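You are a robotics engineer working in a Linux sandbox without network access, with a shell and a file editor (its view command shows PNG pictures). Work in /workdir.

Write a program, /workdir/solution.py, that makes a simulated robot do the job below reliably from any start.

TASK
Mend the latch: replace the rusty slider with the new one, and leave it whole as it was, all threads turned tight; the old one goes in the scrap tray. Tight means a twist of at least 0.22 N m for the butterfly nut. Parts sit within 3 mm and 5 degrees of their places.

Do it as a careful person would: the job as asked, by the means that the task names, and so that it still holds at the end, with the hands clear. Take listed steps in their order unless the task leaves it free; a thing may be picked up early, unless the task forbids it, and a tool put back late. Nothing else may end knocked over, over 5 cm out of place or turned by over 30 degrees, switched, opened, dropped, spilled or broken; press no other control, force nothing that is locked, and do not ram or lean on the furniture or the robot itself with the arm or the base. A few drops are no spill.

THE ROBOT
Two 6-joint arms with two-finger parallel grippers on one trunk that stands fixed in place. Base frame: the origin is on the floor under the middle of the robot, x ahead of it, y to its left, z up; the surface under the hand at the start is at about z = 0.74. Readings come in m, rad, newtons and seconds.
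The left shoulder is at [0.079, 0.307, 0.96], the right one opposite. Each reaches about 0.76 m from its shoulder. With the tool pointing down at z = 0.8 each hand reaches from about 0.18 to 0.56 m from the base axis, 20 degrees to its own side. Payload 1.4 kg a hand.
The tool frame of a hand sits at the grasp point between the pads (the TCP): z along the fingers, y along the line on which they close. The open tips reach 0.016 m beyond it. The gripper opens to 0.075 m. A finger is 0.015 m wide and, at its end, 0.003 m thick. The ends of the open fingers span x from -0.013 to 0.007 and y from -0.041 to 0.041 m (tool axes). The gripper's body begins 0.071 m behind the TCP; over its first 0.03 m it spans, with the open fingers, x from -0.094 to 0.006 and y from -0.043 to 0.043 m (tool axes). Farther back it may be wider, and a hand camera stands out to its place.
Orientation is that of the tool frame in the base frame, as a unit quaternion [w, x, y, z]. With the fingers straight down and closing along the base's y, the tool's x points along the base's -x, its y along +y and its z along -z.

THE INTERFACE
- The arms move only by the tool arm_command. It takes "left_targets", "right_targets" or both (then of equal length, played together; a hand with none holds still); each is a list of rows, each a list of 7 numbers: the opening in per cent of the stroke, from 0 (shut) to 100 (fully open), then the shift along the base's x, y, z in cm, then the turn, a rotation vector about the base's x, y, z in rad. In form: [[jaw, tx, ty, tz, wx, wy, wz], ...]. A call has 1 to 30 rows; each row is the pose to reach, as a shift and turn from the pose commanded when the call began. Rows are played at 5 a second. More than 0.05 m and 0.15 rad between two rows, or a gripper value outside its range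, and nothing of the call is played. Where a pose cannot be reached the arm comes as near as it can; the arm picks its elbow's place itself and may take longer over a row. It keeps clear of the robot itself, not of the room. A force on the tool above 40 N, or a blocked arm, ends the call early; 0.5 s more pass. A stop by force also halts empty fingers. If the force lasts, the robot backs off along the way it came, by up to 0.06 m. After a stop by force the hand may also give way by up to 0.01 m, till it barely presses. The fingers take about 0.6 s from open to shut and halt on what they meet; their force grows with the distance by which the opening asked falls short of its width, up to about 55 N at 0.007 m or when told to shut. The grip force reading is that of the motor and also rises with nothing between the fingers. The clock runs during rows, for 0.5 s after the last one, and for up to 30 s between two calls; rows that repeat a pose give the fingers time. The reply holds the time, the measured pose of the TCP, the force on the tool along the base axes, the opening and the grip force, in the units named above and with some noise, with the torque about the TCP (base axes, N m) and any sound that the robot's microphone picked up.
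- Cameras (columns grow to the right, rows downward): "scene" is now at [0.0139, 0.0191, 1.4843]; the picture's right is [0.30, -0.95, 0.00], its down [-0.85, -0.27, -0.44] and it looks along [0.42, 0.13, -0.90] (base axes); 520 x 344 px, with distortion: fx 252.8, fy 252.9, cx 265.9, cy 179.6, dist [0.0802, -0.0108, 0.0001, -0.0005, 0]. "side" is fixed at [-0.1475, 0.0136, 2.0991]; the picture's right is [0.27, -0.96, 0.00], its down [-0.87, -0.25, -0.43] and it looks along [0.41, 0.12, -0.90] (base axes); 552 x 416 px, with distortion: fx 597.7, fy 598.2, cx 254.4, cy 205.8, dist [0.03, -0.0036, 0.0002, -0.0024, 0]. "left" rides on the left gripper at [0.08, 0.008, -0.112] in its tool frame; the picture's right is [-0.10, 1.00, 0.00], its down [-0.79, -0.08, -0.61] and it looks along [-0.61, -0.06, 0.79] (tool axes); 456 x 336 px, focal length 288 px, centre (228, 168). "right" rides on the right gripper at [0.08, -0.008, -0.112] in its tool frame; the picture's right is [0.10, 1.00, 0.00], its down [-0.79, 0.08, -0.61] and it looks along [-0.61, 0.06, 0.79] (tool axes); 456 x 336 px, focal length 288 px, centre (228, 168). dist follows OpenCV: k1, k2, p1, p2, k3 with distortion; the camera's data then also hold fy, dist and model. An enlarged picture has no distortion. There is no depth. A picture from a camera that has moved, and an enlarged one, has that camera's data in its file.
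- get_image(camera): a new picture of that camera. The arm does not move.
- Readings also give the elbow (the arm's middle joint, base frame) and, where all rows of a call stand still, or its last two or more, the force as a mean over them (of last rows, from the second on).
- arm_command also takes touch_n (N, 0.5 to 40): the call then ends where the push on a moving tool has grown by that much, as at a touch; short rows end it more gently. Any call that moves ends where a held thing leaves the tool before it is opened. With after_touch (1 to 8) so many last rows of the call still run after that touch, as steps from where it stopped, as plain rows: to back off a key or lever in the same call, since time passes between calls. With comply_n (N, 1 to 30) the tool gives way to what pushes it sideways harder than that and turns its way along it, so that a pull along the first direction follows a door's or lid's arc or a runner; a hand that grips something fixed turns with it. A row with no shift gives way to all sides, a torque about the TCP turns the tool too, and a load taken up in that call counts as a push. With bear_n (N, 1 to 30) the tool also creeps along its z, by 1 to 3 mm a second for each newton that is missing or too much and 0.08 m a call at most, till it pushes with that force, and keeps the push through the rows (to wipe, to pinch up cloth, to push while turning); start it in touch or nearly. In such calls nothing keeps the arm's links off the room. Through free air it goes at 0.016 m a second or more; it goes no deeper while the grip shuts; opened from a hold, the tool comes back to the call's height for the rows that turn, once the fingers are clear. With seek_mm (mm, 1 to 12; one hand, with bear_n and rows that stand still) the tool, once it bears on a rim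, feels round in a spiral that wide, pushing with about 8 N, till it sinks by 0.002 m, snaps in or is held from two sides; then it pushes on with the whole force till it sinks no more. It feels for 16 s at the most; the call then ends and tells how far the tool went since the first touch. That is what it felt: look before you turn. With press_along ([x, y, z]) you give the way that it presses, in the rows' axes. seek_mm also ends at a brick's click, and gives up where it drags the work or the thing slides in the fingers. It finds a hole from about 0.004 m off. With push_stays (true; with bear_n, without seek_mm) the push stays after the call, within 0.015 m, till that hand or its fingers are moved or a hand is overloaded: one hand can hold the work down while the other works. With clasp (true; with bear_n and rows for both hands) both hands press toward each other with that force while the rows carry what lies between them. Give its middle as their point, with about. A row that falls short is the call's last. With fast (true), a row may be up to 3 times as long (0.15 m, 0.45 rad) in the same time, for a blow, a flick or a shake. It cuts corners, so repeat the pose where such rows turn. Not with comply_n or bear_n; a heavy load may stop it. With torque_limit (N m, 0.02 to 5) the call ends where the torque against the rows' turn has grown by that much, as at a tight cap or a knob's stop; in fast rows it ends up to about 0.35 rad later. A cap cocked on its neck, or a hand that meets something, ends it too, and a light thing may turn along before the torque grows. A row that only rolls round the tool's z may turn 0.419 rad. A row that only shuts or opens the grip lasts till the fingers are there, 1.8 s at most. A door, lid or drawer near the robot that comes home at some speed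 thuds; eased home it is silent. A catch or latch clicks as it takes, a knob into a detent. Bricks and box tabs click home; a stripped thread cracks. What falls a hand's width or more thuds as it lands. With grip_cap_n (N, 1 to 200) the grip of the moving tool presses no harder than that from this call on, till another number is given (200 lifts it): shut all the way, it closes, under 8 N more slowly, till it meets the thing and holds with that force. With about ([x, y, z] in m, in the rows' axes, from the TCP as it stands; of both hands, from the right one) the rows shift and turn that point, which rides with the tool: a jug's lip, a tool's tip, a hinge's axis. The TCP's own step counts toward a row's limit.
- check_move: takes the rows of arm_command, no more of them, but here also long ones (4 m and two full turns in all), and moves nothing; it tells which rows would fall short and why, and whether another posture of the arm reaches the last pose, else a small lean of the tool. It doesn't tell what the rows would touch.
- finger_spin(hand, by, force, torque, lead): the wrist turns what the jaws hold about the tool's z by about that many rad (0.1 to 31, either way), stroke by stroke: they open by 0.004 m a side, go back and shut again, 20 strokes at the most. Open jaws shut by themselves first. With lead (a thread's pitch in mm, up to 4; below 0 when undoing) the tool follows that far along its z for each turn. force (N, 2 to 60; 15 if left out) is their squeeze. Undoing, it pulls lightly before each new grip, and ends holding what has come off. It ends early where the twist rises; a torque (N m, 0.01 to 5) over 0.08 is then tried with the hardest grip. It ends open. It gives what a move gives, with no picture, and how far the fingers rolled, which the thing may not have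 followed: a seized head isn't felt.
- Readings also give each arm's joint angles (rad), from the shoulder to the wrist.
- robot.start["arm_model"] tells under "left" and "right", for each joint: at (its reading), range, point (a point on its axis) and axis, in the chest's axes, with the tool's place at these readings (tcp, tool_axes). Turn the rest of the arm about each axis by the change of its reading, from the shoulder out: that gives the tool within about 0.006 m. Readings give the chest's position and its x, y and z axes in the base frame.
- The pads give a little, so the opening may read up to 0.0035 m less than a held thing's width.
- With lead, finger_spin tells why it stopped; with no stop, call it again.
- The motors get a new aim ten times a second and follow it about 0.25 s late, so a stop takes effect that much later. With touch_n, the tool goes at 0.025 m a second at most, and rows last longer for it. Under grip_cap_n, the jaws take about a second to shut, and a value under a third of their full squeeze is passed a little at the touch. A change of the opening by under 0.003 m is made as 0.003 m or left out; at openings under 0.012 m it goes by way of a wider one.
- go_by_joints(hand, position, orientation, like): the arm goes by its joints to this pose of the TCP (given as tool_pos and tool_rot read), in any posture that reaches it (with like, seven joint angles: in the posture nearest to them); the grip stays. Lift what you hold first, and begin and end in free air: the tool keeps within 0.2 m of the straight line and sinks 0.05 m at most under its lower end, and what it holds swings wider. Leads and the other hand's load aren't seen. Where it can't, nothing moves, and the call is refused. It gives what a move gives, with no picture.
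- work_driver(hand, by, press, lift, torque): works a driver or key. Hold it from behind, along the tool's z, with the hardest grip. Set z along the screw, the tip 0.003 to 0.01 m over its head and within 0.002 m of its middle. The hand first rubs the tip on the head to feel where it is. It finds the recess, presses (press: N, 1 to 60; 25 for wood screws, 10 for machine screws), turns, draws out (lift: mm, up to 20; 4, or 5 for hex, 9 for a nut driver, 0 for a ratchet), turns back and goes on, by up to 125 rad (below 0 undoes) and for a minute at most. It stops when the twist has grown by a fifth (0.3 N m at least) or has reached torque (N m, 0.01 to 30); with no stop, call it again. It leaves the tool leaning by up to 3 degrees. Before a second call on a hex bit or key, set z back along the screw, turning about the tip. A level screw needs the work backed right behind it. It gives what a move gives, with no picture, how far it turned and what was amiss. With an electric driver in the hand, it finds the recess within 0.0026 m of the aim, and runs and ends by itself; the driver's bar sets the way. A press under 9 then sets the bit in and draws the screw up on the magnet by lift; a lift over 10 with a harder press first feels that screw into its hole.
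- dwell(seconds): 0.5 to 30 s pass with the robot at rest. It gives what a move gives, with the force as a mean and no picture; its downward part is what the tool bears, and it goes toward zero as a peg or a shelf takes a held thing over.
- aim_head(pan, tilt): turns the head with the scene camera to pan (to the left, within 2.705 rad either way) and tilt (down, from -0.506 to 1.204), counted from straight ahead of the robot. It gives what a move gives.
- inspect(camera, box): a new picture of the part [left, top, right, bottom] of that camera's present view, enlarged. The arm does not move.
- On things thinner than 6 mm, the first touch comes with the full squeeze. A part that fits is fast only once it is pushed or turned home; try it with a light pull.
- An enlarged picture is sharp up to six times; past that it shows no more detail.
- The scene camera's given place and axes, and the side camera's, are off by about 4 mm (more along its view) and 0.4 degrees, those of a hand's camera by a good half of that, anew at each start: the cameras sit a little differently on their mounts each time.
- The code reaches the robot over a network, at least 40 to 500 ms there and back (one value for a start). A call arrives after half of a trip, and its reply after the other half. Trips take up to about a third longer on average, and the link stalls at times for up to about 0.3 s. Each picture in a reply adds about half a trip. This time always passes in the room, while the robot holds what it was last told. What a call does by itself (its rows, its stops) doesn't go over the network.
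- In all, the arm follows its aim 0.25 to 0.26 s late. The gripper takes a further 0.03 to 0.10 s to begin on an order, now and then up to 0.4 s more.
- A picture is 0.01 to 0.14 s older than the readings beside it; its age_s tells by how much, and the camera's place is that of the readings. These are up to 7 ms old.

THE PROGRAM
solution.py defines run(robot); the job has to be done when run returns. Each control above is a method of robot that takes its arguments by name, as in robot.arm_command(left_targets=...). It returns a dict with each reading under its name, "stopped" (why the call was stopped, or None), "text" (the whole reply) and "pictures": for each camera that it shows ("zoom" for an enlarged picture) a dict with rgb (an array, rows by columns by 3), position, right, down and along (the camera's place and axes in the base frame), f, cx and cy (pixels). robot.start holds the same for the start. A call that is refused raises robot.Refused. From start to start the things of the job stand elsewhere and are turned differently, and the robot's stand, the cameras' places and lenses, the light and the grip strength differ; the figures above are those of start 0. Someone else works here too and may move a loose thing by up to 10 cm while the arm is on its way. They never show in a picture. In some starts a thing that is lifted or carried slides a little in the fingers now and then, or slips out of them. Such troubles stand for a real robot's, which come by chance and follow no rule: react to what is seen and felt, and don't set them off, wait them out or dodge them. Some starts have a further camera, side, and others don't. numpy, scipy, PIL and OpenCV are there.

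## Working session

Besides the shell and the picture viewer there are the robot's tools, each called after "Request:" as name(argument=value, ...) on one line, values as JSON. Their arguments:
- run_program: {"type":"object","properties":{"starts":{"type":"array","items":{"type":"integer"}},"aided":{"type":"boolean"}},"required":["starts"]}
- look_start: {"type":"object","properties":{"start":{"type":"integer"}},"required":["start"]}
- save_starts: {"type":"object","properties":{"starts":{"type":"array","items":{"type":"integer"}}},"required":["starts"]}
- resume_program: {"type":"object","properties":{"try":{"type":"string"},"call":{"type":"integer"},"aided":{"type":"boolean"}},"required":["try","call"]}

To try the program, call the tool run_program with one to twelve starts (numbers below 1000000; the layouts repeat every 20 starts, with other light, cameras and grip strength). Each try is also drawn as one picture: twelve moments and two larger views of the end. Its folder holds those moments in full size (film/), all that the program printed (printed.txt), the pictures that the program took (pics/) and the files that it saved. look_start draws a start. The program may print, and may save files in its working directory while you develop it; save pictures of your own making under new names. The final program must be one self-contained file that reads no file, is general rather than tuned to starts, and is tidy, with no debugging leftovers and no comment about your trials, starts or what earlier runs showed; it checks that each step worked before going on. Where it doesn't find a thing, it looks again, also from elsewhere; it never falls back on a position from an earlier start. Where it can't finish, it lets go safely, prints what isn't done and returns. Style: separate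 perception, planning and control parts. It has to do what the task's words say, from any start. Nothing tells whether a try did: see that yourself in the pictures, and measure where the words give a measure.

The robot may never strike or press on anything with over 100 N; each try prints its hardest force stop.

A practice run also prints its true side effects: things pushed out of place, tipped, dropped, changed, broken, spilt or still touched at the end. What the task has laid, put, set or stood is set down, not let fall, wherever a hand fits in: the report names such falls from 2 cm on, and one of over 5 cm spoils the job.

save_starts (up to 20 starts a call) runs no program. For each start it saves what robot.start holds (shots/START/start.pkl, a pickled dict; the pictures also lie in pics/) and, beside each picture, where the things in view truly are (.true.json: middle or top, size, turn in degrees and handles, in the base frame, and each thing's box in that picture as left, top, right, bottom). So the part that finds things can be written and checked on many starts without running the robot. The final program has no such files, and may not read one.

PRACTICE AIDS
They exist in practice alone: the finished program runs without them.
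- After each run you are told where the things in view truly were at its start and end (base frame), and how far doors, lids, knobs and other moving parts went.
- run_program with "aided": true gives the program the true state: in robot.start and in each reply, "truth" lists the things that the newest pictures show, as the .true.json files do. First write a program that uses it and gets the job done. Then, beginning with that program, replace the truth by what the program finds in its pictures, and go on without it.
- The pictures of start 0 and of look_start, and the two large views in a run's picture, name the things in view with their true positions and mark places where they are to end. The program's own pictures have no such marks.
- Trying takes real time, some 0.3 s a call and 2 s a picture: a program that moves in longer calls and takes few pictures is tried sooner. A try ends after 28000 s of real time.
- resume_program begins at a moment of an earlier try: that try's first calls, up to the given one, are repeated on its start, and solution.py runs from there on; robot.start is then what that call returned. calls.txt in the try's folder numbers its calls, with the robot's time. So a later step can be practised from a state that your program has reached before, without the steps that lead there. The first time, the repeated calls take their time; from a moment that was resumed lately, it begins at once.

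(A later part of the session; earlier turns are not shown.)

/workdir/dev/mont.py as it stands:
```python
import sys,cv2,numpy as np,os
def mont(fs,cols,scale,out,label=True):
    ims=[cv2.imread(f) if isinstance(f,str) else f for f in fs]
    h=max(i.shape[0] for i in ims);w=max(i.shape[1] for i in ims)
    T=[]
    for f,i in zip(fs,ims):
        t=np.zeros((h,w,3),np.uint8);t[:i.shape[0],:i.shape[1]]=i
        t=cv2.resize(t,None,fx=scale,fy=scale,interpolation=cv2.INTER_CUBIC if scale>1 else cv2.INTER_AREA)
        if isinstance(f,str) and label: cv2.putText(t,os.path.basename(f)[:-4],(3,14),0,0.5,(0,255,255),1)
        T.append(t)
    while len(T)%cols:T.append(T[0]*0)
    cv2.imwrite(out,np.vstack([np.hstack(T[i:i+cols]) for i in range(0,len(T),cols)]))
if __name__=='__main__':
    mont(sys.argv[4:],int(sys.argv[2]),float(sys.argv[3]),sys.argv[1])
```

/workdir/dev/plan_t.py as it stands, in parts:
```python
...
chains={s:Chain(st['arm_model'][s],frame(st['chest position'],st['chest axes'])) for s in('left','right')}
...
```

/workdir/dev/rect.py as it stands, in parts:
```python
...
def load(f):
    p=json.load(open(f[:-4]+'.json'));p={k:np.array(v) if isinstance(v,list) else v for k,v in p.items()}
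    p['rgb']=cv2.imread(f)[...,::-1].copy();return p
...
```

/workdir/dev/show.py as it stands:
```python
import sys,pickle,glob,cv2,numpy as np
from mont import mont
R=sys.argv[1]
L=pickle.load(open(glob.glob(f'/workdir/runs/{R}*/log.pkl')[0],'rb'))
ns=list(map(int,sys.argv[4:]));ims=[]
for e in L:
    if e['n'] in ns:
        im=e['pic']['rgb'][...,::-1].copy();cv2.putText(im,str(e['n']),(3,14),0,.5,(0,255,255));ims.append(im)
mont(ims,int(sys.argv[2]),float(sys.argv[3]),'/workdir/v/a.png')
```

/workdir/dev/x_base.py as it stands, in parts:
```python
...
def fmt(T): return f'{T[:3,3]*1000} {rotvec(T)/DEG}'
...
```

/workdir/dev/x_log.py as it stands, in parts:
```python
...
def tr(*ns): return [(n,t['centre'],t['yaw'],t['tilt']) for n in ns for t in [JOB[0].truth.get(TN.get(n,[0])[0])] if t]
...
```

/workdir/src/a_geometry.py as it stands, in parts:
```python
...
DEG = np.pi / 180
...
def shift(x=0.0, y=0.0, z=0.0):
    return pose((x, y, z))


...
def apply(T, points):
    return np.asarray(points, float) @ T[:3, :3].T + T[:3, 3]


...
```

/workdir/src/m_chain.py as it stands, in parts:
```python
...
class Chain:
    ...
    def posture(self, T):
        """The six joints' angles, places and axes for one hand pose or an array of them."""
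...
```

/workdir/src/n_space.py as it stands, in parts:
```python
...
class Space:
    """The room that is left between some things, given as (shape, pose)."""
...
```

```bash
cd /workdir && cat > dev/tr.sh <<'E'
#!/bin/bash
# tr.sh RUN from to : trace lines by call number
awk -v a=$2 -v b=$3 '$1>=a && $1<=b' /workdir/runs/$1*/trace.txt | sed 's/  */ /g; s/ [0-9]*s / /; s/-0\.0/0/g; s/\b0\.0/0/g; s/\b0\././g' | cut -c1-${4:-150}
E
chmod +x dev/tr.sh; for s in 40 50; do grep -E "MOVE |TROUBLE" runs/021_start$s/trace.txt | cut -c1-110; done; grep -E "TROUBLE|SEAT|MOVE lock" runs/021_start4[68]/trace.txt | cut -c1-120
```

```text
21 20s MOVE lock left w24/0/0 holder [26 0 5] 120
83 242s MOVE pin left w15/0/0 holder [-26 0 21] 0
123 373s MOVE rusty slider left w6/90/0 None [320 570 740] 50
142 440s MOVE rusty slider left w6/-90/-20 tray [-5 0 4] 180
153 477s TROUBLE the left arm stopped: stopped in row 1 (left hand): the force on the tool passed its limit at
172 490s MOVE rusty slider left w6/-90/-20 tray [5 0 4] 0
183 559s TROUBLE the left arm stopped: stopped in row 1 (left hand): the force on the tool passed its limit at
186 564s TROUBLE the left arm stopped: stopped in row 1 (left hand): the force on the tool passed its limit at
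205 577s MOVE rusty slider left w6/-90/-20 tray [-5 0 4] 180
227 684s MOVE new slider right w6/90/0 None [400 -15 740] -30
247 751s MOVE new slider left w6/90/0 plate [20 0 18] 0
290 885s MOVE pin left w15/0/0 plate [-28 0 6] 0
361 1077s MOVE lock left w24/0/0 plate [40 0 10] 0
21 18s MOVE lock left w24/0/0 holder [26 0 5] 0
49 112s MOVE pin left w15/0/0 holder [-26 0 21] 0
73 179s MOVE rusty slider left w6/90/0 None [280 675 740] 50
92 241s MOVE rusty slider left w6/90/-20 tray [5 0 4] 0
110 290s MOVE new slider right w30/180/-15 None [320 15 740] -140
133 364s MOVE new slider left w6/90/-20 None [320 15 740] -140
153 425s MOVE new slider left w6/90/-20 None [320 15 740] -140
170 469s MOVE new slider left w6/90/-20 None [320 15 740] -140
189 520s MOVE new slider left w6/90/-20 None [320 15 740] -140
209 574s MOVE new slider left w6/90/-20 None [320 15 740] -140
228 624s TROUBLE the new slider gets no nearer to its place
247 638s MOVE new slider left w6/90/-10 plate [20 0 18] 0
322 854s MOVE pin left w15/0/0 plate [-28 0 6] 0
391 1013s MOVE lock left w24/0/0 plate [40 0 10] 0
runs/021_start46/trace.txt:21 17s MOVE lock left w24/0/-30 holder [26 0 5] 0
runs/021_start46/trace.txt:174 515s SEAT_SLIDER
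runs/021_start46/trace.txt:264 753s MOVE lock left w24/0/-30 plate [40 0 10] 0
runs/021_start46/trace.txt:277 800s TROUBLE the lock does not come out
runs/021_start46/trace.txt:292 809s MOVE lock left w24/0/-30 plate [40 0 10] 0
runs/021_start48/trace.txt:21 17s MOVE lock left w24/0/-30 holder [26 0 5] 0
runs/021_start48/trace.txt:161 457s SEAT_SLIDER
runs/021_start48/trace.txt:204 560s TROUBLE the new slider does not come to its place
runs/021_start48/trace.txt:218 568s SEAT_SLIDER
runs/021_start48/trace.txt:306 813s MOVE lock left w24/0/-30 plate [40 0 10] 0
runs/021_start48/trace.txt:320 861s TROUBLE the lock does not come out
runs/021_start48/trace.txt:335 870s MOVE lock left w24/-0/-30 plate [40 0 10] 0
```

```bash
cd /workdir && dev/tr.sh 021_start40 34 80; echo; dev/tr.sh 021_start40 149 155; dev/tr.sh 021_start40 172 186; echo; dev/tr.sh 021_start46 264 277; cd dev; python3 show.py 021_start40 3 1 149 174 175 207 208
```

```text
34 draw_peg z93 off [-2.2 0 -3.0][0 .6 .1] F [1 0 -1] w23.0 
35 fit in_fingers lock q0.58 w0.50 n238 [1.1 -.2 -.4][-.3 -1.1 0]
36 fit locate plate q0.62 w0.59 n1058 [0 -.4 .3][0 0 -.1]
38 travel left [460 530 831] off [.6 .9 4.1][.7 -.3 -.7] trim [.2 -.4 .3][0 -.1 -.1]
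39 fit locate holder q0.70 w0.62 n262 [-1.9 3.9 1.4][1.0 -.1 .3]
40 settle z82 off [-1.5 .7 -4.6][-.1 .5 0] F [-2 -1 -1] w23.0 
41 settle z82 off [-2.2 -2.1 -1.9][0 .4 -.1] F [1 2 -1] w23.0 
42 settle z82 off [-.1 -.3 -.4][-.1 .1 .1] F [-1 0 -2] w23.0 
43 fit in_fingers lock q0.61 w0.61 n238 [.4 -.1 -.7][0 .3 0]
44 fit locate holder q0.69 w0.65 n266 [.1 -1.4 .4][.1 .1 -.6]
45 settle z81 off [-1.5 .3 -1.2][-.1 .2 0] F [-5 -4 -2] w23.0 
46 settle z81 off [-1.1 -1.1 -2.7][-.2 .3 0] F [0 -1 -3] w23.0 
47 settle z81 off [1.3 1.5 1.3][.3 0 0] F [-0 -0 -2] w23.0 
48 settle z81 off [1.7 1.4 4.1][.2 -.5 .2] F [-0 -1 -1] w23.0 
49 insert_peg z73 off [.9 -2.5 4.4][-.3 -.5 -.3] F [-1 -0 -1] w23.0 
50 settle z83 off [-.1 -2.1 -1.1][-.3 .3 -.3] F [-1 -1 -2] w23.0 
51 settle z83 off [-.7 -.4 -1.1][.1 .2 .1] F [-2 -2 -2] w23.0 
52 fit in_fingers lock q0.61 w0.61 n238 [.1 0 -.1][0 0 0]
53 fit locate holder q0.70 w0.64 n261 [-.4 .1 .3][0 .1 0]
54 settle z81 off [-.3 .8 .3][0 .1 .3] F [-3 -3 -2] w23.0 
55 settle z81 off [-1.5 1.0 .2][-.2 -.3 0] F [-2 -2 -2] w23.0 
56 settle z81 off [1.1 -.9 1.1][.1 -.2 -.2] F [0 -1 -1] w23.0 
57 settle z81 off [-.5 1.0 -4.0][0 -.1 -.2] F [1 0 -2] w23.0 
58 insert_peg z73 off [.3 .4 3.3][-.1 .1 .3] F [0 0 -2] w23.0 
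59 settle z83 off [1.0 1.0 3.9][-.1 -.1 0] F [-1 -1 -2] w23.0 
60 settle z83 off [-.8 -1.9 -2.0][.1 .1 .1] F [-1 -1 -2] w23.0 
61 settle z83 off [-.5 -.6 -3.4][-.3 .4 .1] F [-4 -2 -2] w23.0 
62 settle z83 off [1.0 .1 4.3][.4 -.4 0] F [2 0 -2] w23.0 
63 fit in_fingers lock q0.60 w0.57 n238 [.1 0 -.1][0 0 0]
64 fit locate holder q0.71 w0.68 n271 [.5 -1.1 -.4][0 0 -.3]
65 settle z82 off [-.5 1.5 1.5][-.2 .2 -.1] F [3 3 -1] w23.0 
66 settle z82 off [-.9 -1.5 -.5][-.2 .2 -.1] F [-0 -0 -1] w23.0 
67 settle z82 off [.6 .3 -2.6][0 0 .2] F [-2 -1 -2] w23.0 
68 settle z82 off [-2.1 -.3 -1.4][.1 .3 0] F [-1 -1 -2] w23.0 
69 insert_peg z73 off [1.4 -.7 4.9][-.1 -.5 -.1] F [-1 -1 -2] w23.0 
70 settle z83 off [3.8 1.1 5.2][.1 -.8 -.3] F [2 0 -1] w23.0 
71 settle z83 off [-1.8 -.7 -.2][.1 .2 .1] F [2 2 -1] w23.0 
72 fit in_fingers lock q0.62 w0.60 n238 [0 0 0][-.1 0 0]
73 fit locate holder q0.68 w0.63 n265 [0 .2 .6][.1 -.1 0]
74 settle z82 off [-.6 -.5 -.8][.1 0 .1] F [0 -0 -2] w23.0 
75 settle z82 off [.1 .4 -.8][-.1 .2 .1] F [3 2 -1] w23.0 
76 settle z82 off [.7 1.4 .2][.2 .1 0] F [3 2 -1] w23.0 
77 settle z82 off [-.4 -.3 -2.7][-.2 .1 .2] F [3 2 -2] w23.0 
78 insert_peg z73 off [-.4 -.1 .3][.2 0 -.1] F [3 3 -1] w23.0 
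80 insert_peg z41 off [.6 -.3 1.8][-.1 -.3 -.2] F [2 1 -2] w23.0 

149 settle z11 off [-.1 -1.2 3.0][-.4 -.2 0] F [-1 0 4] w25.5 
150 settle z11 off [0 -1.3 2.8][0 0 -.1] F [-1 -0 5] w25.5 
151 settle z11 off [.9 -1.3 2.3][-.3 -.2 .5] F [-3 -1 9] w25.5 
152 settle z11 off [.4 -.8 2.1][-.3 0 -.1] F [-3 -4 10] w25.5 
153 !! arm_command ['stopped in row 1 (left hand): the force on the tool passed its limit at 40 N (the readings are from after the stop); the commande
153 TROUBLE the left arm stopped: stopped in row 1 (left hand): the force on the tool passed its limit at 40 N (the readings are from after the stop);
153 FREE_HANDS
172 examine new slider .65 [415 -12 740] [0 0 33]
172 MOVE rusty slider left w6/-90/-20 tray [5 0 4] 0
173 travel left [262 488 799] off [-4.2 2.6 -8.0][1.2 .6 .2] trim [.2 3.3 -6.8][.8 0 -.3]
174 fit locate rusty slider q0.69 w0.53 n379 [.9 3.1 -1.0][.2 -.6 .1]
175 settle z38 off [1.3 4.3 -7.8][1.4 0 -.8] F [1 1 -1] w25.8 
176 settle z38 off [-.5 .1 -1.0][0 .2 .1] F [-1 -0 -1] w25.8 
177 fit locate rusty slider q0.66 w0.49 n362 [-.2 0 -.3][-.2 0 .1]
178 grasp z11 off [-.8 .8 3.8][.1 .1 .4] F [-2 -1 7] w25.5 
179 settle z11 off [-.8 .8 3.8][.1 -.2 .4] F [-2 -3 5] w25.5 
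180 settle z11 off [-.5 1.0 3.7][.1 .2 .5] F [-2 -0 9] w25.5 
181 settle z11 off [-.1 .8 3.7][-.3 .3 .3] F [-3 -0 13] w25.5 
182 settle z11 off [0 1.0 3.2][.1 .2 .2] F [-3 -2 15] w25.5 
183 !! arm_command ['stopped in row 1 (left hand): the force on the tool passed its limit at 40 N (the readings are from after the stop); the commande
183 TROUBLE the left arm stopped: stopped in row 1 (left hand): the force on the tool passed its limit at 40 N (the readings are from after the stop);
183 FREE_HANDS
186 !! arm_command ['stopped in row 1 (left hand): the force on the tool passed its limit at 40 N (the readings are from after the stop); the commande
186 TROUBLE the left arm stopped: stopped in row 1 (left hand): the force on the tool passed its limit at 40 N (the readings are from after the stop);
186 FREE_HANDS

264 MOVE lock left w24/0/-30 plate [40 0 10] 0
265 travel left [576 477 833] off [-1.5 .5 4.4][.2 .1 -.3] trim [.7 .8 .5][-.1 -.2 0]
266 fit locate holder q0.59 w0.58 n237 [-1.9 2.2 0][1.3 -.6 .9]
267 settle z60 off [.3 -.7 -.8][-.2 .2 .1] F [2 0 1] w39.7 
268 fit locate holder q0.60 w0.58 n262 [0 .4 1.0][.2 .1 .1]
269 grasp z45 off [.8 -.1 1.8][-.2 -.2 -.1] F [-2 -0 -0] w39.7 
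270 settle z45 off [.8 1.2 .8][0 -.4 .1] F [-3 -1 1] w39.7 
271 settle z45 off [2.0 -.6 1.2][.1 -.3 -.3] F [3 2 -1] w39.7 
272 settle z45 off [.4 .8 .9][-.2 -.2 .1] F [-1 0 0] w39.7 
274 draw_peg z58 off [-7.1 -2.5 -8.8][-.6 1.5 .1] F [-3 -1 -2] w23.0 
275 draw_peg z68 off [-7.1 -3.3 -10.0][-.6 1.6 .1] F [-1 -1 -1] w23.0 
276 draw_peg z80 off [-6.9 -3.0 -10.4][-.6 1.8 .1] F [0 -0 -2] w23.0 
277 draw_peg z94 off [-7.0 -4.0 -10.4][-.8 1.8 .3] F [-6 -2 -2] w23.0 
277 TROUBLE the lock does not come out
277 FREE_HANDS
```

View /workdir/runs/021_start40/film.png

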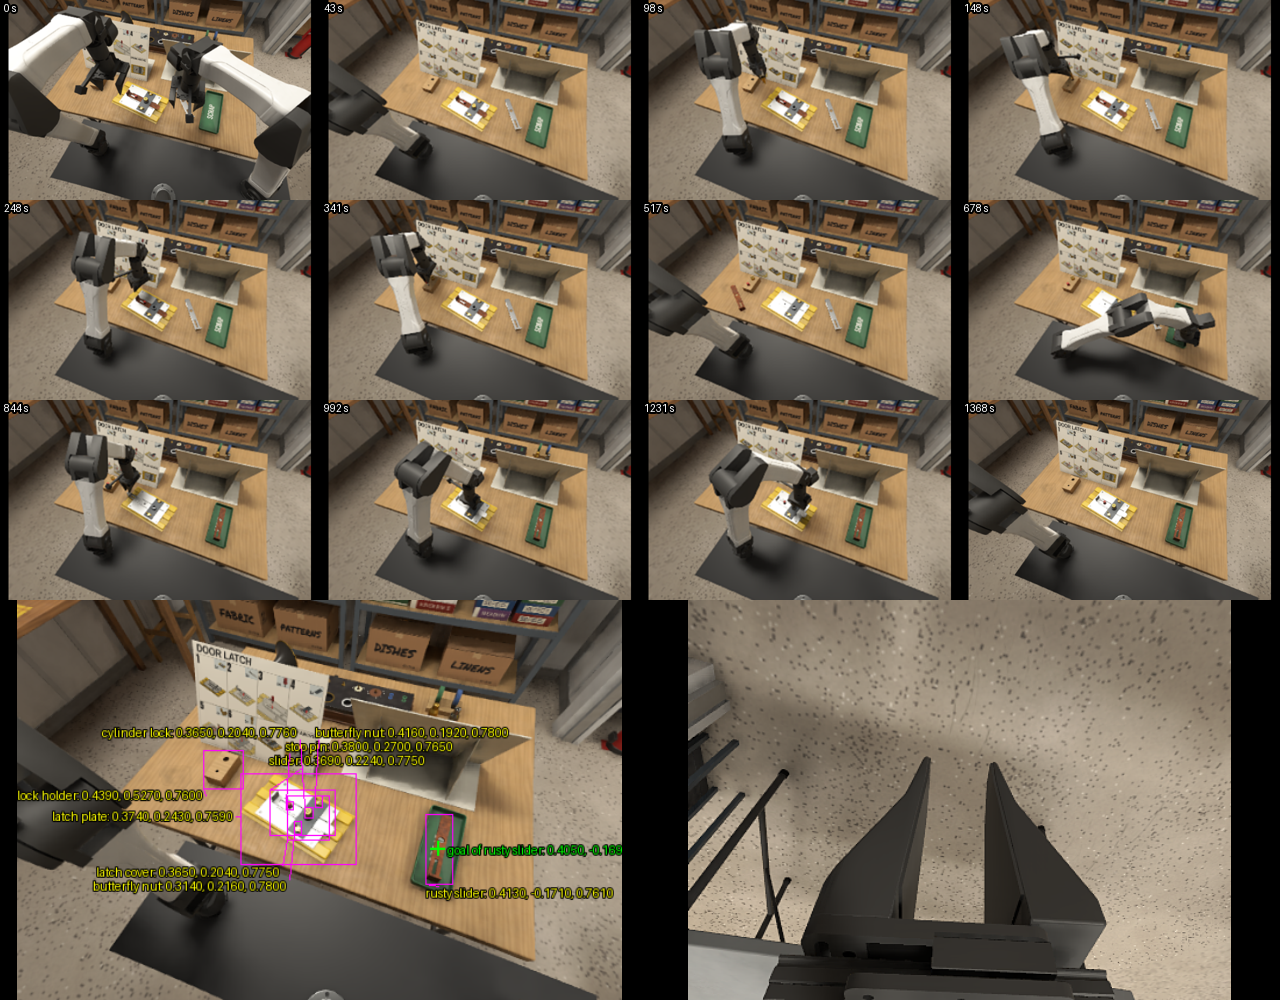

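```bash
cd /workdir/dev; python3 show.py 021_start40 3 1 174 177 210; ./tr.sh 021_start40 205 218; grep -n "" ../runs/021_start40/calls.txt | sed -n '150,155p;182,187p' | cut -c1-200; ls ../runs/021_start40/film; python3 - <<'E'
from plan_t import *
F=pickle.load(open('/workdir/runs/021_start40/fix.pkl','rb'))
for f in F:
    if f['n'] in(177,210):
        T=shift(z=-.024)@f['true']; print(fmt(T),chains['left'].posture(T)[0]/DEG); print(chains['left'].posture(T)[1]*1000)
        B=apply(T,Space.BODY); print(B.min(0)*1000,B.max(0)*1000)
E
```

```text
205 examine new slider .65 [415 -12 740] [0 0 33]
205 MOVE rusty slider left w6/-90/-20 tray [-5 0 4] 180
206 travel left [264 489 799] off [-4.3 -4.9 -12.5][-.3 .2 -.2] trim [.5 -3.0 -11.5][-.3 -.5 -.8]
207 fit locate rusty slider q0.69 w0.53 n339 [.1 .2 .3][-.6 0 -.7]
208 settle z38 off [0 -3.9 -13.9][-.4 -.1 -1.2] F [1 2 -1] w25.8 
209 settle z38 off [.7 .3 -1.0][-.2 -.3 0] F [-0 -0 -0] w25.8 
210 fit locate rusty slider q0.65 w0.44 n362 [-.1 .2 .2][0 0 .2]
211 grasp z11 off [.3 -1.4 3.8][0 -.4 0] F [-2 -1 5] w25.5 
212 settle z11 off [-.1 -1.0 3.7][0 -.2 0] F [-2 -2 5] w25.5 
213 settle z11 off [1.0 -1.0 3.7][-.5 .1 .5] F [-1 0 8] w25.5 
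214 settle z11 off [.1 -.2 3.4][-.3 -.2 .2] F [-0 -1 9] w25.5 
215 settle z11 off [.7 -.8 2.9][0 -.5 -.1] F [-3 -2 14] w25.5 
150:150 468.2 s arm_command
151:151 471.9 s arm_command
152:152 475.5 s arm_command
153:153 477.1 s arm_command
154:154 478.5 s arm_command
155:155 480.3 s arm_command
182:182 557.9 s arm_command
183:183 559.3 s arm_command
184:184 560.6 s arm_command
185:185 562.4 s arm_command
186:186 563.8 s arm_command
187:187 565.0 s arm_command
00_0s.png
01_43s.png
02_98s.png
03_148s.png
04_248s.png
05_341s.png
06_517s.png
07_678s.png
08_844s.png
09_992s.png
10_1231s.png
11_1368s.png
[261.4 488.5 752.8] [ -6.7 -19.  -39.1] [ 47.3 -69.8 120.2 -51.6 -19.7 -86.6]
[[  60.   299.9    0. ]
 [  73.6  314.6  959.8]
 [ 135.4  381.7 1207.5]
 [ 244.4  499.9 1013.3]
 [ 245.5  501.1  939.3]
 [ 245.5  501.1  939.3]]
[126.6 407.2 811.4] [342.6 607.2 918.4]
[265.5 488.9 752.6] [ -6.6 -19.5 -38.3] [ 47.1 -69.4 119.7 -52.1 -20.1 -85.5]
[[  60.   299.9    0. ]
 [  73.7  314.5  959.8]
 [ 136.9  382.5 1206.9]
 [ 246.6  500.4 1012.8]
 [ 248.1  502.   938.9]
 [ 248.1  502.   938.9]]
[129.  408.1 810. ] [345.8 606.7 918.4]
```

View /workdir/v/a.png

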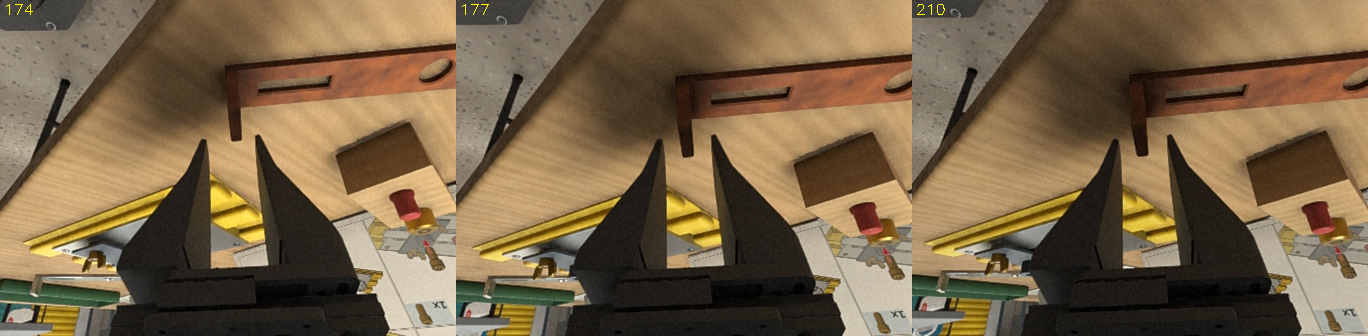

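```bash
cd /workdir && wc -l src/*.py dev/*.py && cat src/a_geometry.py src/b_shapes.py src/c_models.py
```

```text
    93 src/a_geometry.py
   102 src/b_shapes.py
   109 src/c_models.py
   217 src/d_fit.py
   204 src/e_scene.py
    48 src/f_handcam.py
    85 src/m_chain.py
    79 src/n_space.py
   153 src/o_plan.py
   109 src/r_arm.py
   302 src/s_hand.py
   148 src/t_job.py
    84 dev/ba.py
    42 dev/ba2.py
     4 dev/build.py
    25 dev/bundle.py
    18 dev/f1.py
    49 dev/f2.py
    26 dev/h1.py
    13 dev/h2.py
    43 dev/kin.py
    47 dev/lib.py
    14 dev/mont.py
    33 dev/plan_t.py
    19 dev/rect.py
     9 dev/show.py
    13 dev/t.py
    15 dev/x10.py
    14 dev/x9.py
    20 dev/x_base.py
    44 dev/x_log.py
  2181 total
import itertools
from collections import namedtuple

import cv2
import numpy as np
from scipy.spatial import ConvexHull
from scipy.spatial.transform import Rotation

MM = 0.001
DEG = np.pi / 180
UP = np.array([0.0, 0.0, 1.0])
TABLE = 0.74


class Trouble(Exception):
    """A step did not work."""


# ======================================================================================
# Geometry: poses are 4 x 4 matrices, in metres
# ======================================================================================

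def pose(position=(0, 0, 0), turn=(0, 0, 0)):
    """Pose from a position and a rotation vector or matrix."""
    T = np.eye(4)
    turn = np.asarray(turn, float)
    T[:3, :3] = turn if turn.ndim == 2 else cv2.Rodrigues(turn)[0]
    T[:3, 3] = position
    return T


def frame(position, axes):
    """Pose from a position and three roughly square axes."""
    return pose(position, Rotation.from_matrix(np.array(axes, float).T).as_matrix())


def shift(x=0.0, y=0.0, z=0.0):
    return pose((x, y, z))


def roll(angle):
    return pose(turn=(angle, 0, 0))


def pitch(angle):
    return pose(turn=(0, angle, 0))


def spin(angle):
    return pose(turn=(0, 0, angle))


def inv(T):
    return pose(-T[:3, :3].T @ T[:3, 3], T[:3, :3].T)


def apply(T, points):
    return np.asarray(points, float) @ T[:3, :3].T + T[:3, 3]


def rotvec(T):
    return Rotation.from_matrix(T[:3, :3]).as_rotvec()


def yaw_of(T):
    """The turn about the vertical that is left when a pose is set upright by the shortest way."""
    return np.arctan2(T[1, 0] - T[0, 1], T[0, 0] + T[1, 1])


def tilt_of(T):
    return np.arccos(np.clip(T[..., 2, 2], -1, 1))


def wrap(angle, period=2 * np.pi):
    return (angle + period / 2) % period - period / 2


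def norm(v):
    return float(np.linalg.norm(v))


def unit(v):
    return v / np.maximum(np.linalg.norm(v, axis=-1, keepdims=True), 1e-12)


def gap(A, B):
    """The shift and the turn (6 numbers, outer axes) that take pose A to pose B."""
    return np.r_[B[:3, 3] - A[:3, 3], rotvec(B[:3, :3] @ A[:3, :3].T)]


def nudged(T, step):
    """Pose T shifted and turned about its own origin by step (6 numbers, outer axes)."""
    return pose(T[:3, 3] + step[:3], pose(turn=step[3:])[:3, :3] @ T[:3, :3])


# ======================================================================================
# Perception 1: shapes of the things (sizes in mm, z = 0 at each thing's foot)
# ======================================================================================

class Shape:
    """Convex solids, which hide what is behind them, and points along their edges."""

    def __init__(self, step=2.0):
        self.step = step
        self.points = np.zeros((0, 3))
        self.tangents = np.zeros((0, 3))
        self.corners = []
        self.solids = []
        self.barrels = []

    @property
    def radius(self):
        return np.linalg.norm(self.points[:, :2], axis=1).max()

    @property
    def top(self):
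        return np.vstack(self.corners)[:, 2].max()

    def _add(self, points, tangents):
        self.points = np.vstack([self.points, points * MM])
        self.tangents = np.vstack([self.tangents, unit(tangents)])

    def line(self, a, b):
        a, b = np.array(a, float), np.array(b, float)
        n = max(1, int(norm(b - a) / self.step + 0.37))
        self._add(a + np.outer((np.arange(n) + 0.5) / n, b - a), np.tile(b - a, (n, 1)))
        return self

    def outline(self, corners, z):
        for a, b in zip(corners, np.roll(corners, -1, axis=0)):
            self.line((*a, z), (*b, z))
        return self

    def circle(self, x, y, radius, z):
        n = max(12, int(2 * np.pi * radius / self.step))
        a = 2 * np.pi * np.arange(n) / n
        self._add(np.c_[x + radius * np.cos(a), y + radius * np.sin(a), np.full(n, z)],
                  np.c_[-np.sin(a), np.cos(a), np.zeros(n)])
        return self

    def solid(self, corners):
        self.corners.append(np.array(corners, float) * MM)
        self.solids.append(np.unique(ConvexHull(self.corners[-1]).equations.round(7), axis=0))
        return self

    def block(self, xs, ys, zs):
        return self.solid(list(itertools.product(xs, ys, zs)))

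    def prism(self, corners, low, high, foot=True):
        self.solid([(*c, z) for c in corners for z in (low, high)]).outline(corners, high)
        if foot:
            self.outline(corners, low)
        for c in corners:
            self.line((*c, low), (*c, high))
        return self

    def box(self, x0, x1, y0, y1, low, high, foot=True):
        return self.prism([(x0, y0), (x1, y0), (x1, y1), (x0, y1)], low, high, foot)

    def cylinder(self, x, y, radius, low, high, foot=True, top=True):
        a = np.arange(14) * np.pi / 7
        self.solid([(x + radius * np.cos(t), y + radius * np.sin(t), z) for t in a for z in (low, high)])
        self.barrels.append(np.array([x, y, radius, low, high]) * MM)
        if top:
            self.circle(x, y, radius, high)
        if foot:
            self.circle(x, y, radius, low)
        return self

    def edges(self, eye):
        """Edge points and their directions, with the flanks of cylinders as seen from eye."""
        points, tangents = [self.points], [self.tangents]
        for x, y, radius, low, high in self.barrels:
            away = np.hypot(eye[0] - x, eye[1] - y)
            if away < 1.2 * radius:
                continue
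            n = max(1, int((high - low) / (self.step * MM) + 0.37))
            z = low + (np.arange(n) + 0.5) / n * (high - low)
            for side in (-1, 1):
                a = np.arctan2(eye[1] - y, eye[0] - x) + side * np.arccos(radius / away)
                points.append(np.c_[np.full(n, x + radius * np.cos(a)), np.full(n, y + radius * np.sin(a)), z])
                tangents.append(np.tile(UP, (n, 1)))
        return np.vstack(points), np.vstack(tangents)

    def hides(self, eye, points, margin=-0.15 * MM):
        """Which of the points lie behind this shape, grown by margin, as seen from eye."""
        hidden = np.zeros(len(points), bool)
        for planes in self.solids:
            at_point = points @ planes[:, :3].T + planes[:, 3] - margin
            rate = planes[:, :3] @ eye + planes[:, 3] - margin - at_point
            cross = -at_point / np.where(np.abs(rate) < 1e-12, 1e-12, rate)
            enter = np.where(rate < 0, cross, 0).max(1).clip(0)
            leave = np.where(rate >= 0, cross, 1).min(1).clip(None, 1)
            hidden |= enter < leave
        return hidden


SLIDERS, PEGS = ("rusty slider", "new slider"), ("lock", "pin")
NUTS, LEAFLETS = ("first nut", "second nut"), ("first leaflet", "second leaflet")


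def plate_shape():
    s = Shape().box(-150, 150, -88, 88, 0, 4.2).box(-105, 105, -72, 72, 15, 18)
    for y in (-61, 0, 61):
        s.box(-148.5, 148.5, y - 14.4, y + 14.4, 4.2, 14)
    for side in (-1, 1):
        s.circle(-92.2, 60 * side, 5, 18.8).circle(92.2, 60 * side, 5, 18.8)
        s.box(-60, 95.7, 15.7 * side, 19.8 * side, 18, 22)
        s.cylinder(40, 52 * side, 3, 25, 38, foot=False)
    return s.circle(-28, 0, 4.5, 18)


def slider_shape():
    s = Shape().prism([(-105, -15), (98, -15), (105, -9), (105, 9), (98, 15), (-105, 15)], 0, 6)
    s.box(-105, -99, -15, 15, 6, 34)
    return s.outline([(-86, -5), (-41, -5), (-41, 5), (-86, 5)], 6).circle(20, 0, 9.5, 6)


def cover_shape():
    s = Shape().box(-28, 28, -67, 67, 0, 3.6)
    return s.cylinder(0, 0, 15, 3.6, 20).circle(0, 0, 8.3, 20)


def lock_shape():
    s = Shape(1.0).cylinder(0, 0, 8.1, 0, 35, top=False).cylinder(0, 0, 12, 35, 51.4)
    return s.circle(0, 0, 10.5, 53).circle(0, 0, 5.2, 53).circle(0, 0, 3, 53)


def pin_shape():
    s = Shape(1.0).cylinder(0, 0, 3.8, 1.5, 19, top=False).cylinder(0, 0, 9, 19, 21.3)
    return s.cylinder(0, 0, 7.2, 21.3, 38, foot=False)


def nut_shape():
    s = Shape(1.0).cylinder(0, 0, 8, 0, 10).circle(0, 0, 4.3, 10)
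    for side in (-1, 1):
        s.solid([(side * x, y, z) for x, z in ((7, 2), (7, 11), (11, 22), (19, 22), (19, 11)) for y in (-2.5, 2.5)])
    return s


def holder_shape():
    return Shape().box(-55, 55, -30, 30, 0, 40).circle(26, 0, 9.2, 40).circle(-26, 0, 4.7, 40)


def tray_shape():
    s = Shape(3.0)
    for side in (-1, 1):
        for inset, z in ((-0.5, 25), (2.5, 25), (-0.5, 1.5)):
            s.line((-112, (50 - inset) * side, z), (112, (50 - inset) * side, z))
            s.line(((125 - inset) * side, -38, z), ((125 - inset) * side, 38, z))
        s.block((-125, 125), (47.5 * side, 50 * side), (0, 25)).block((122.5 * side, 125 * side), (-50, 50), (0, 25))
    return s.block((-125, 125), (-50, 50), (0, 4))


def leaflet_shape():
    s = Shape(6.0).box(-97, 96, -210, 210, 0, 2, foot=False)
    s.solid([(x, y, z) for x, z in ((-96, 2), (56, 265), (60, 263), (-92, 2)) for y in (-210, 210)])
    s.line((60, -210, 263), (60, 210, 263)).line((-91.5, -210, 2.2), (-91.5, 210, 2.2))
    for side in (-1, 1):
        s.line((-96, 210 * side, 2), (56, 210 * side, 265)).line((-92, 210 * side, 2), (60, 210 * side, 263))
        s.line((90, 126 * side, 2), (29, 126 * side, 210))
        s.solid([(x, 126 * side + y, z) for x, z in ((90, 2), (29, 210), (-92, 2)) for y in (-1, 1)])
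    return s


def robot_shape():
    """The deck that carries the arms, and their swivels."""
    s = Shape().block((-150, 155), (-445, 445), (115, 135))
    return s.block((0, 115), (255, 360), (135, 260)).block((0, 115), (-360, -255), (135, 260))


def gripper_shape(width):
    """In the hand's frame: origin between the finger ends, z up the fingers, the camera toward -x."""
    s, half = Shape(1.0), width / 2 / MM
    for side in (-1, 1):
        def at(*corners):
            return [(x, side * (half + y), z) for x, y, z in corners]
        for path in (at((-6.55, 2, 0), (-6.55, 0, 0), (6.55, 0, 0), (40.5, 1.38, 40)),
                     at((-6.04, 3.38, 2), (-5.99, 7.71, 26.07), (-5.52, 18.44, 51))):
            for a, b in zip(path, path[1:]):
                s.line(a, b)
        waist = ((-7, 0, 26), (-6, 7.7, 26), (29, 0, 26), (29, 7.7, 26))
        s.solid(at((-6.5, 0, 0), (-6.5, 3, 0), (6.5, 0, 0), (6.5, 3, 0), *waist))
        s.solid(at(*waist, (-5.5, 19, 51), (-7, 1, 75), (-5, 23, 75), (70, 1, 75), (70, 23, 75)))
    return s.block((-7, 94), (-62, 62), (68, 120))


SHAPES = {"plate": plate_shape(), "cover": cover_shape(), "lock": lock_shape(), "pin": pin_shape(),
          "holder": holder_shape(), "tray": tray_shape(), **dict.fromkeys(NUTS, nut_shape()),
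          **dict.fromkeys(SLIDERS, slider_shape()), **dict.fromkeys(LEAFLETS, leaflet_shape()),
          "robot": robot_shape()}

# Where each part sits in the whole latch, in the plate's frame (x toward the slider's tip).
SEATS = {"cover": shift(40 * MM, 0, 25 * MM), "lock": shift(40 * MM, 0, 10 * MM), "pin": shift(-28 * MM, 0, 6 * MM),
         **{nut: shift(40 * MM, y * MM, 28.6 * MM) for nut, y in zip(NUTS, (-52, 52))},
         **dict.fromkeys(SLIDERS, shift(20 * MM, 0, 18 * MM))}
SLIDE = 121 * MM  # drawn back this far, a slider is clear of the cover

SLIDER_WEIGHT, SLIDER_MIDDLE = 2.9, np.array([-7, 0, 3]) * MM

# Where the pegs stand in the holder, and how far above its place a peg's foot passes the rim of a hole.
HOLES = {"lock": shift(26 * MM, 0, 5 * MM), "pin": shift(-26 * MM, 0, 21 * MM)}
RIMS = {("lock", "holder"): [35 * MM], ("lock", "plate"): [35 * MM, 14 * MM],
        ("pin", "holder"): [19 * MM], ("pin", "plate"): [18 * MM, 12 * MM]}
```

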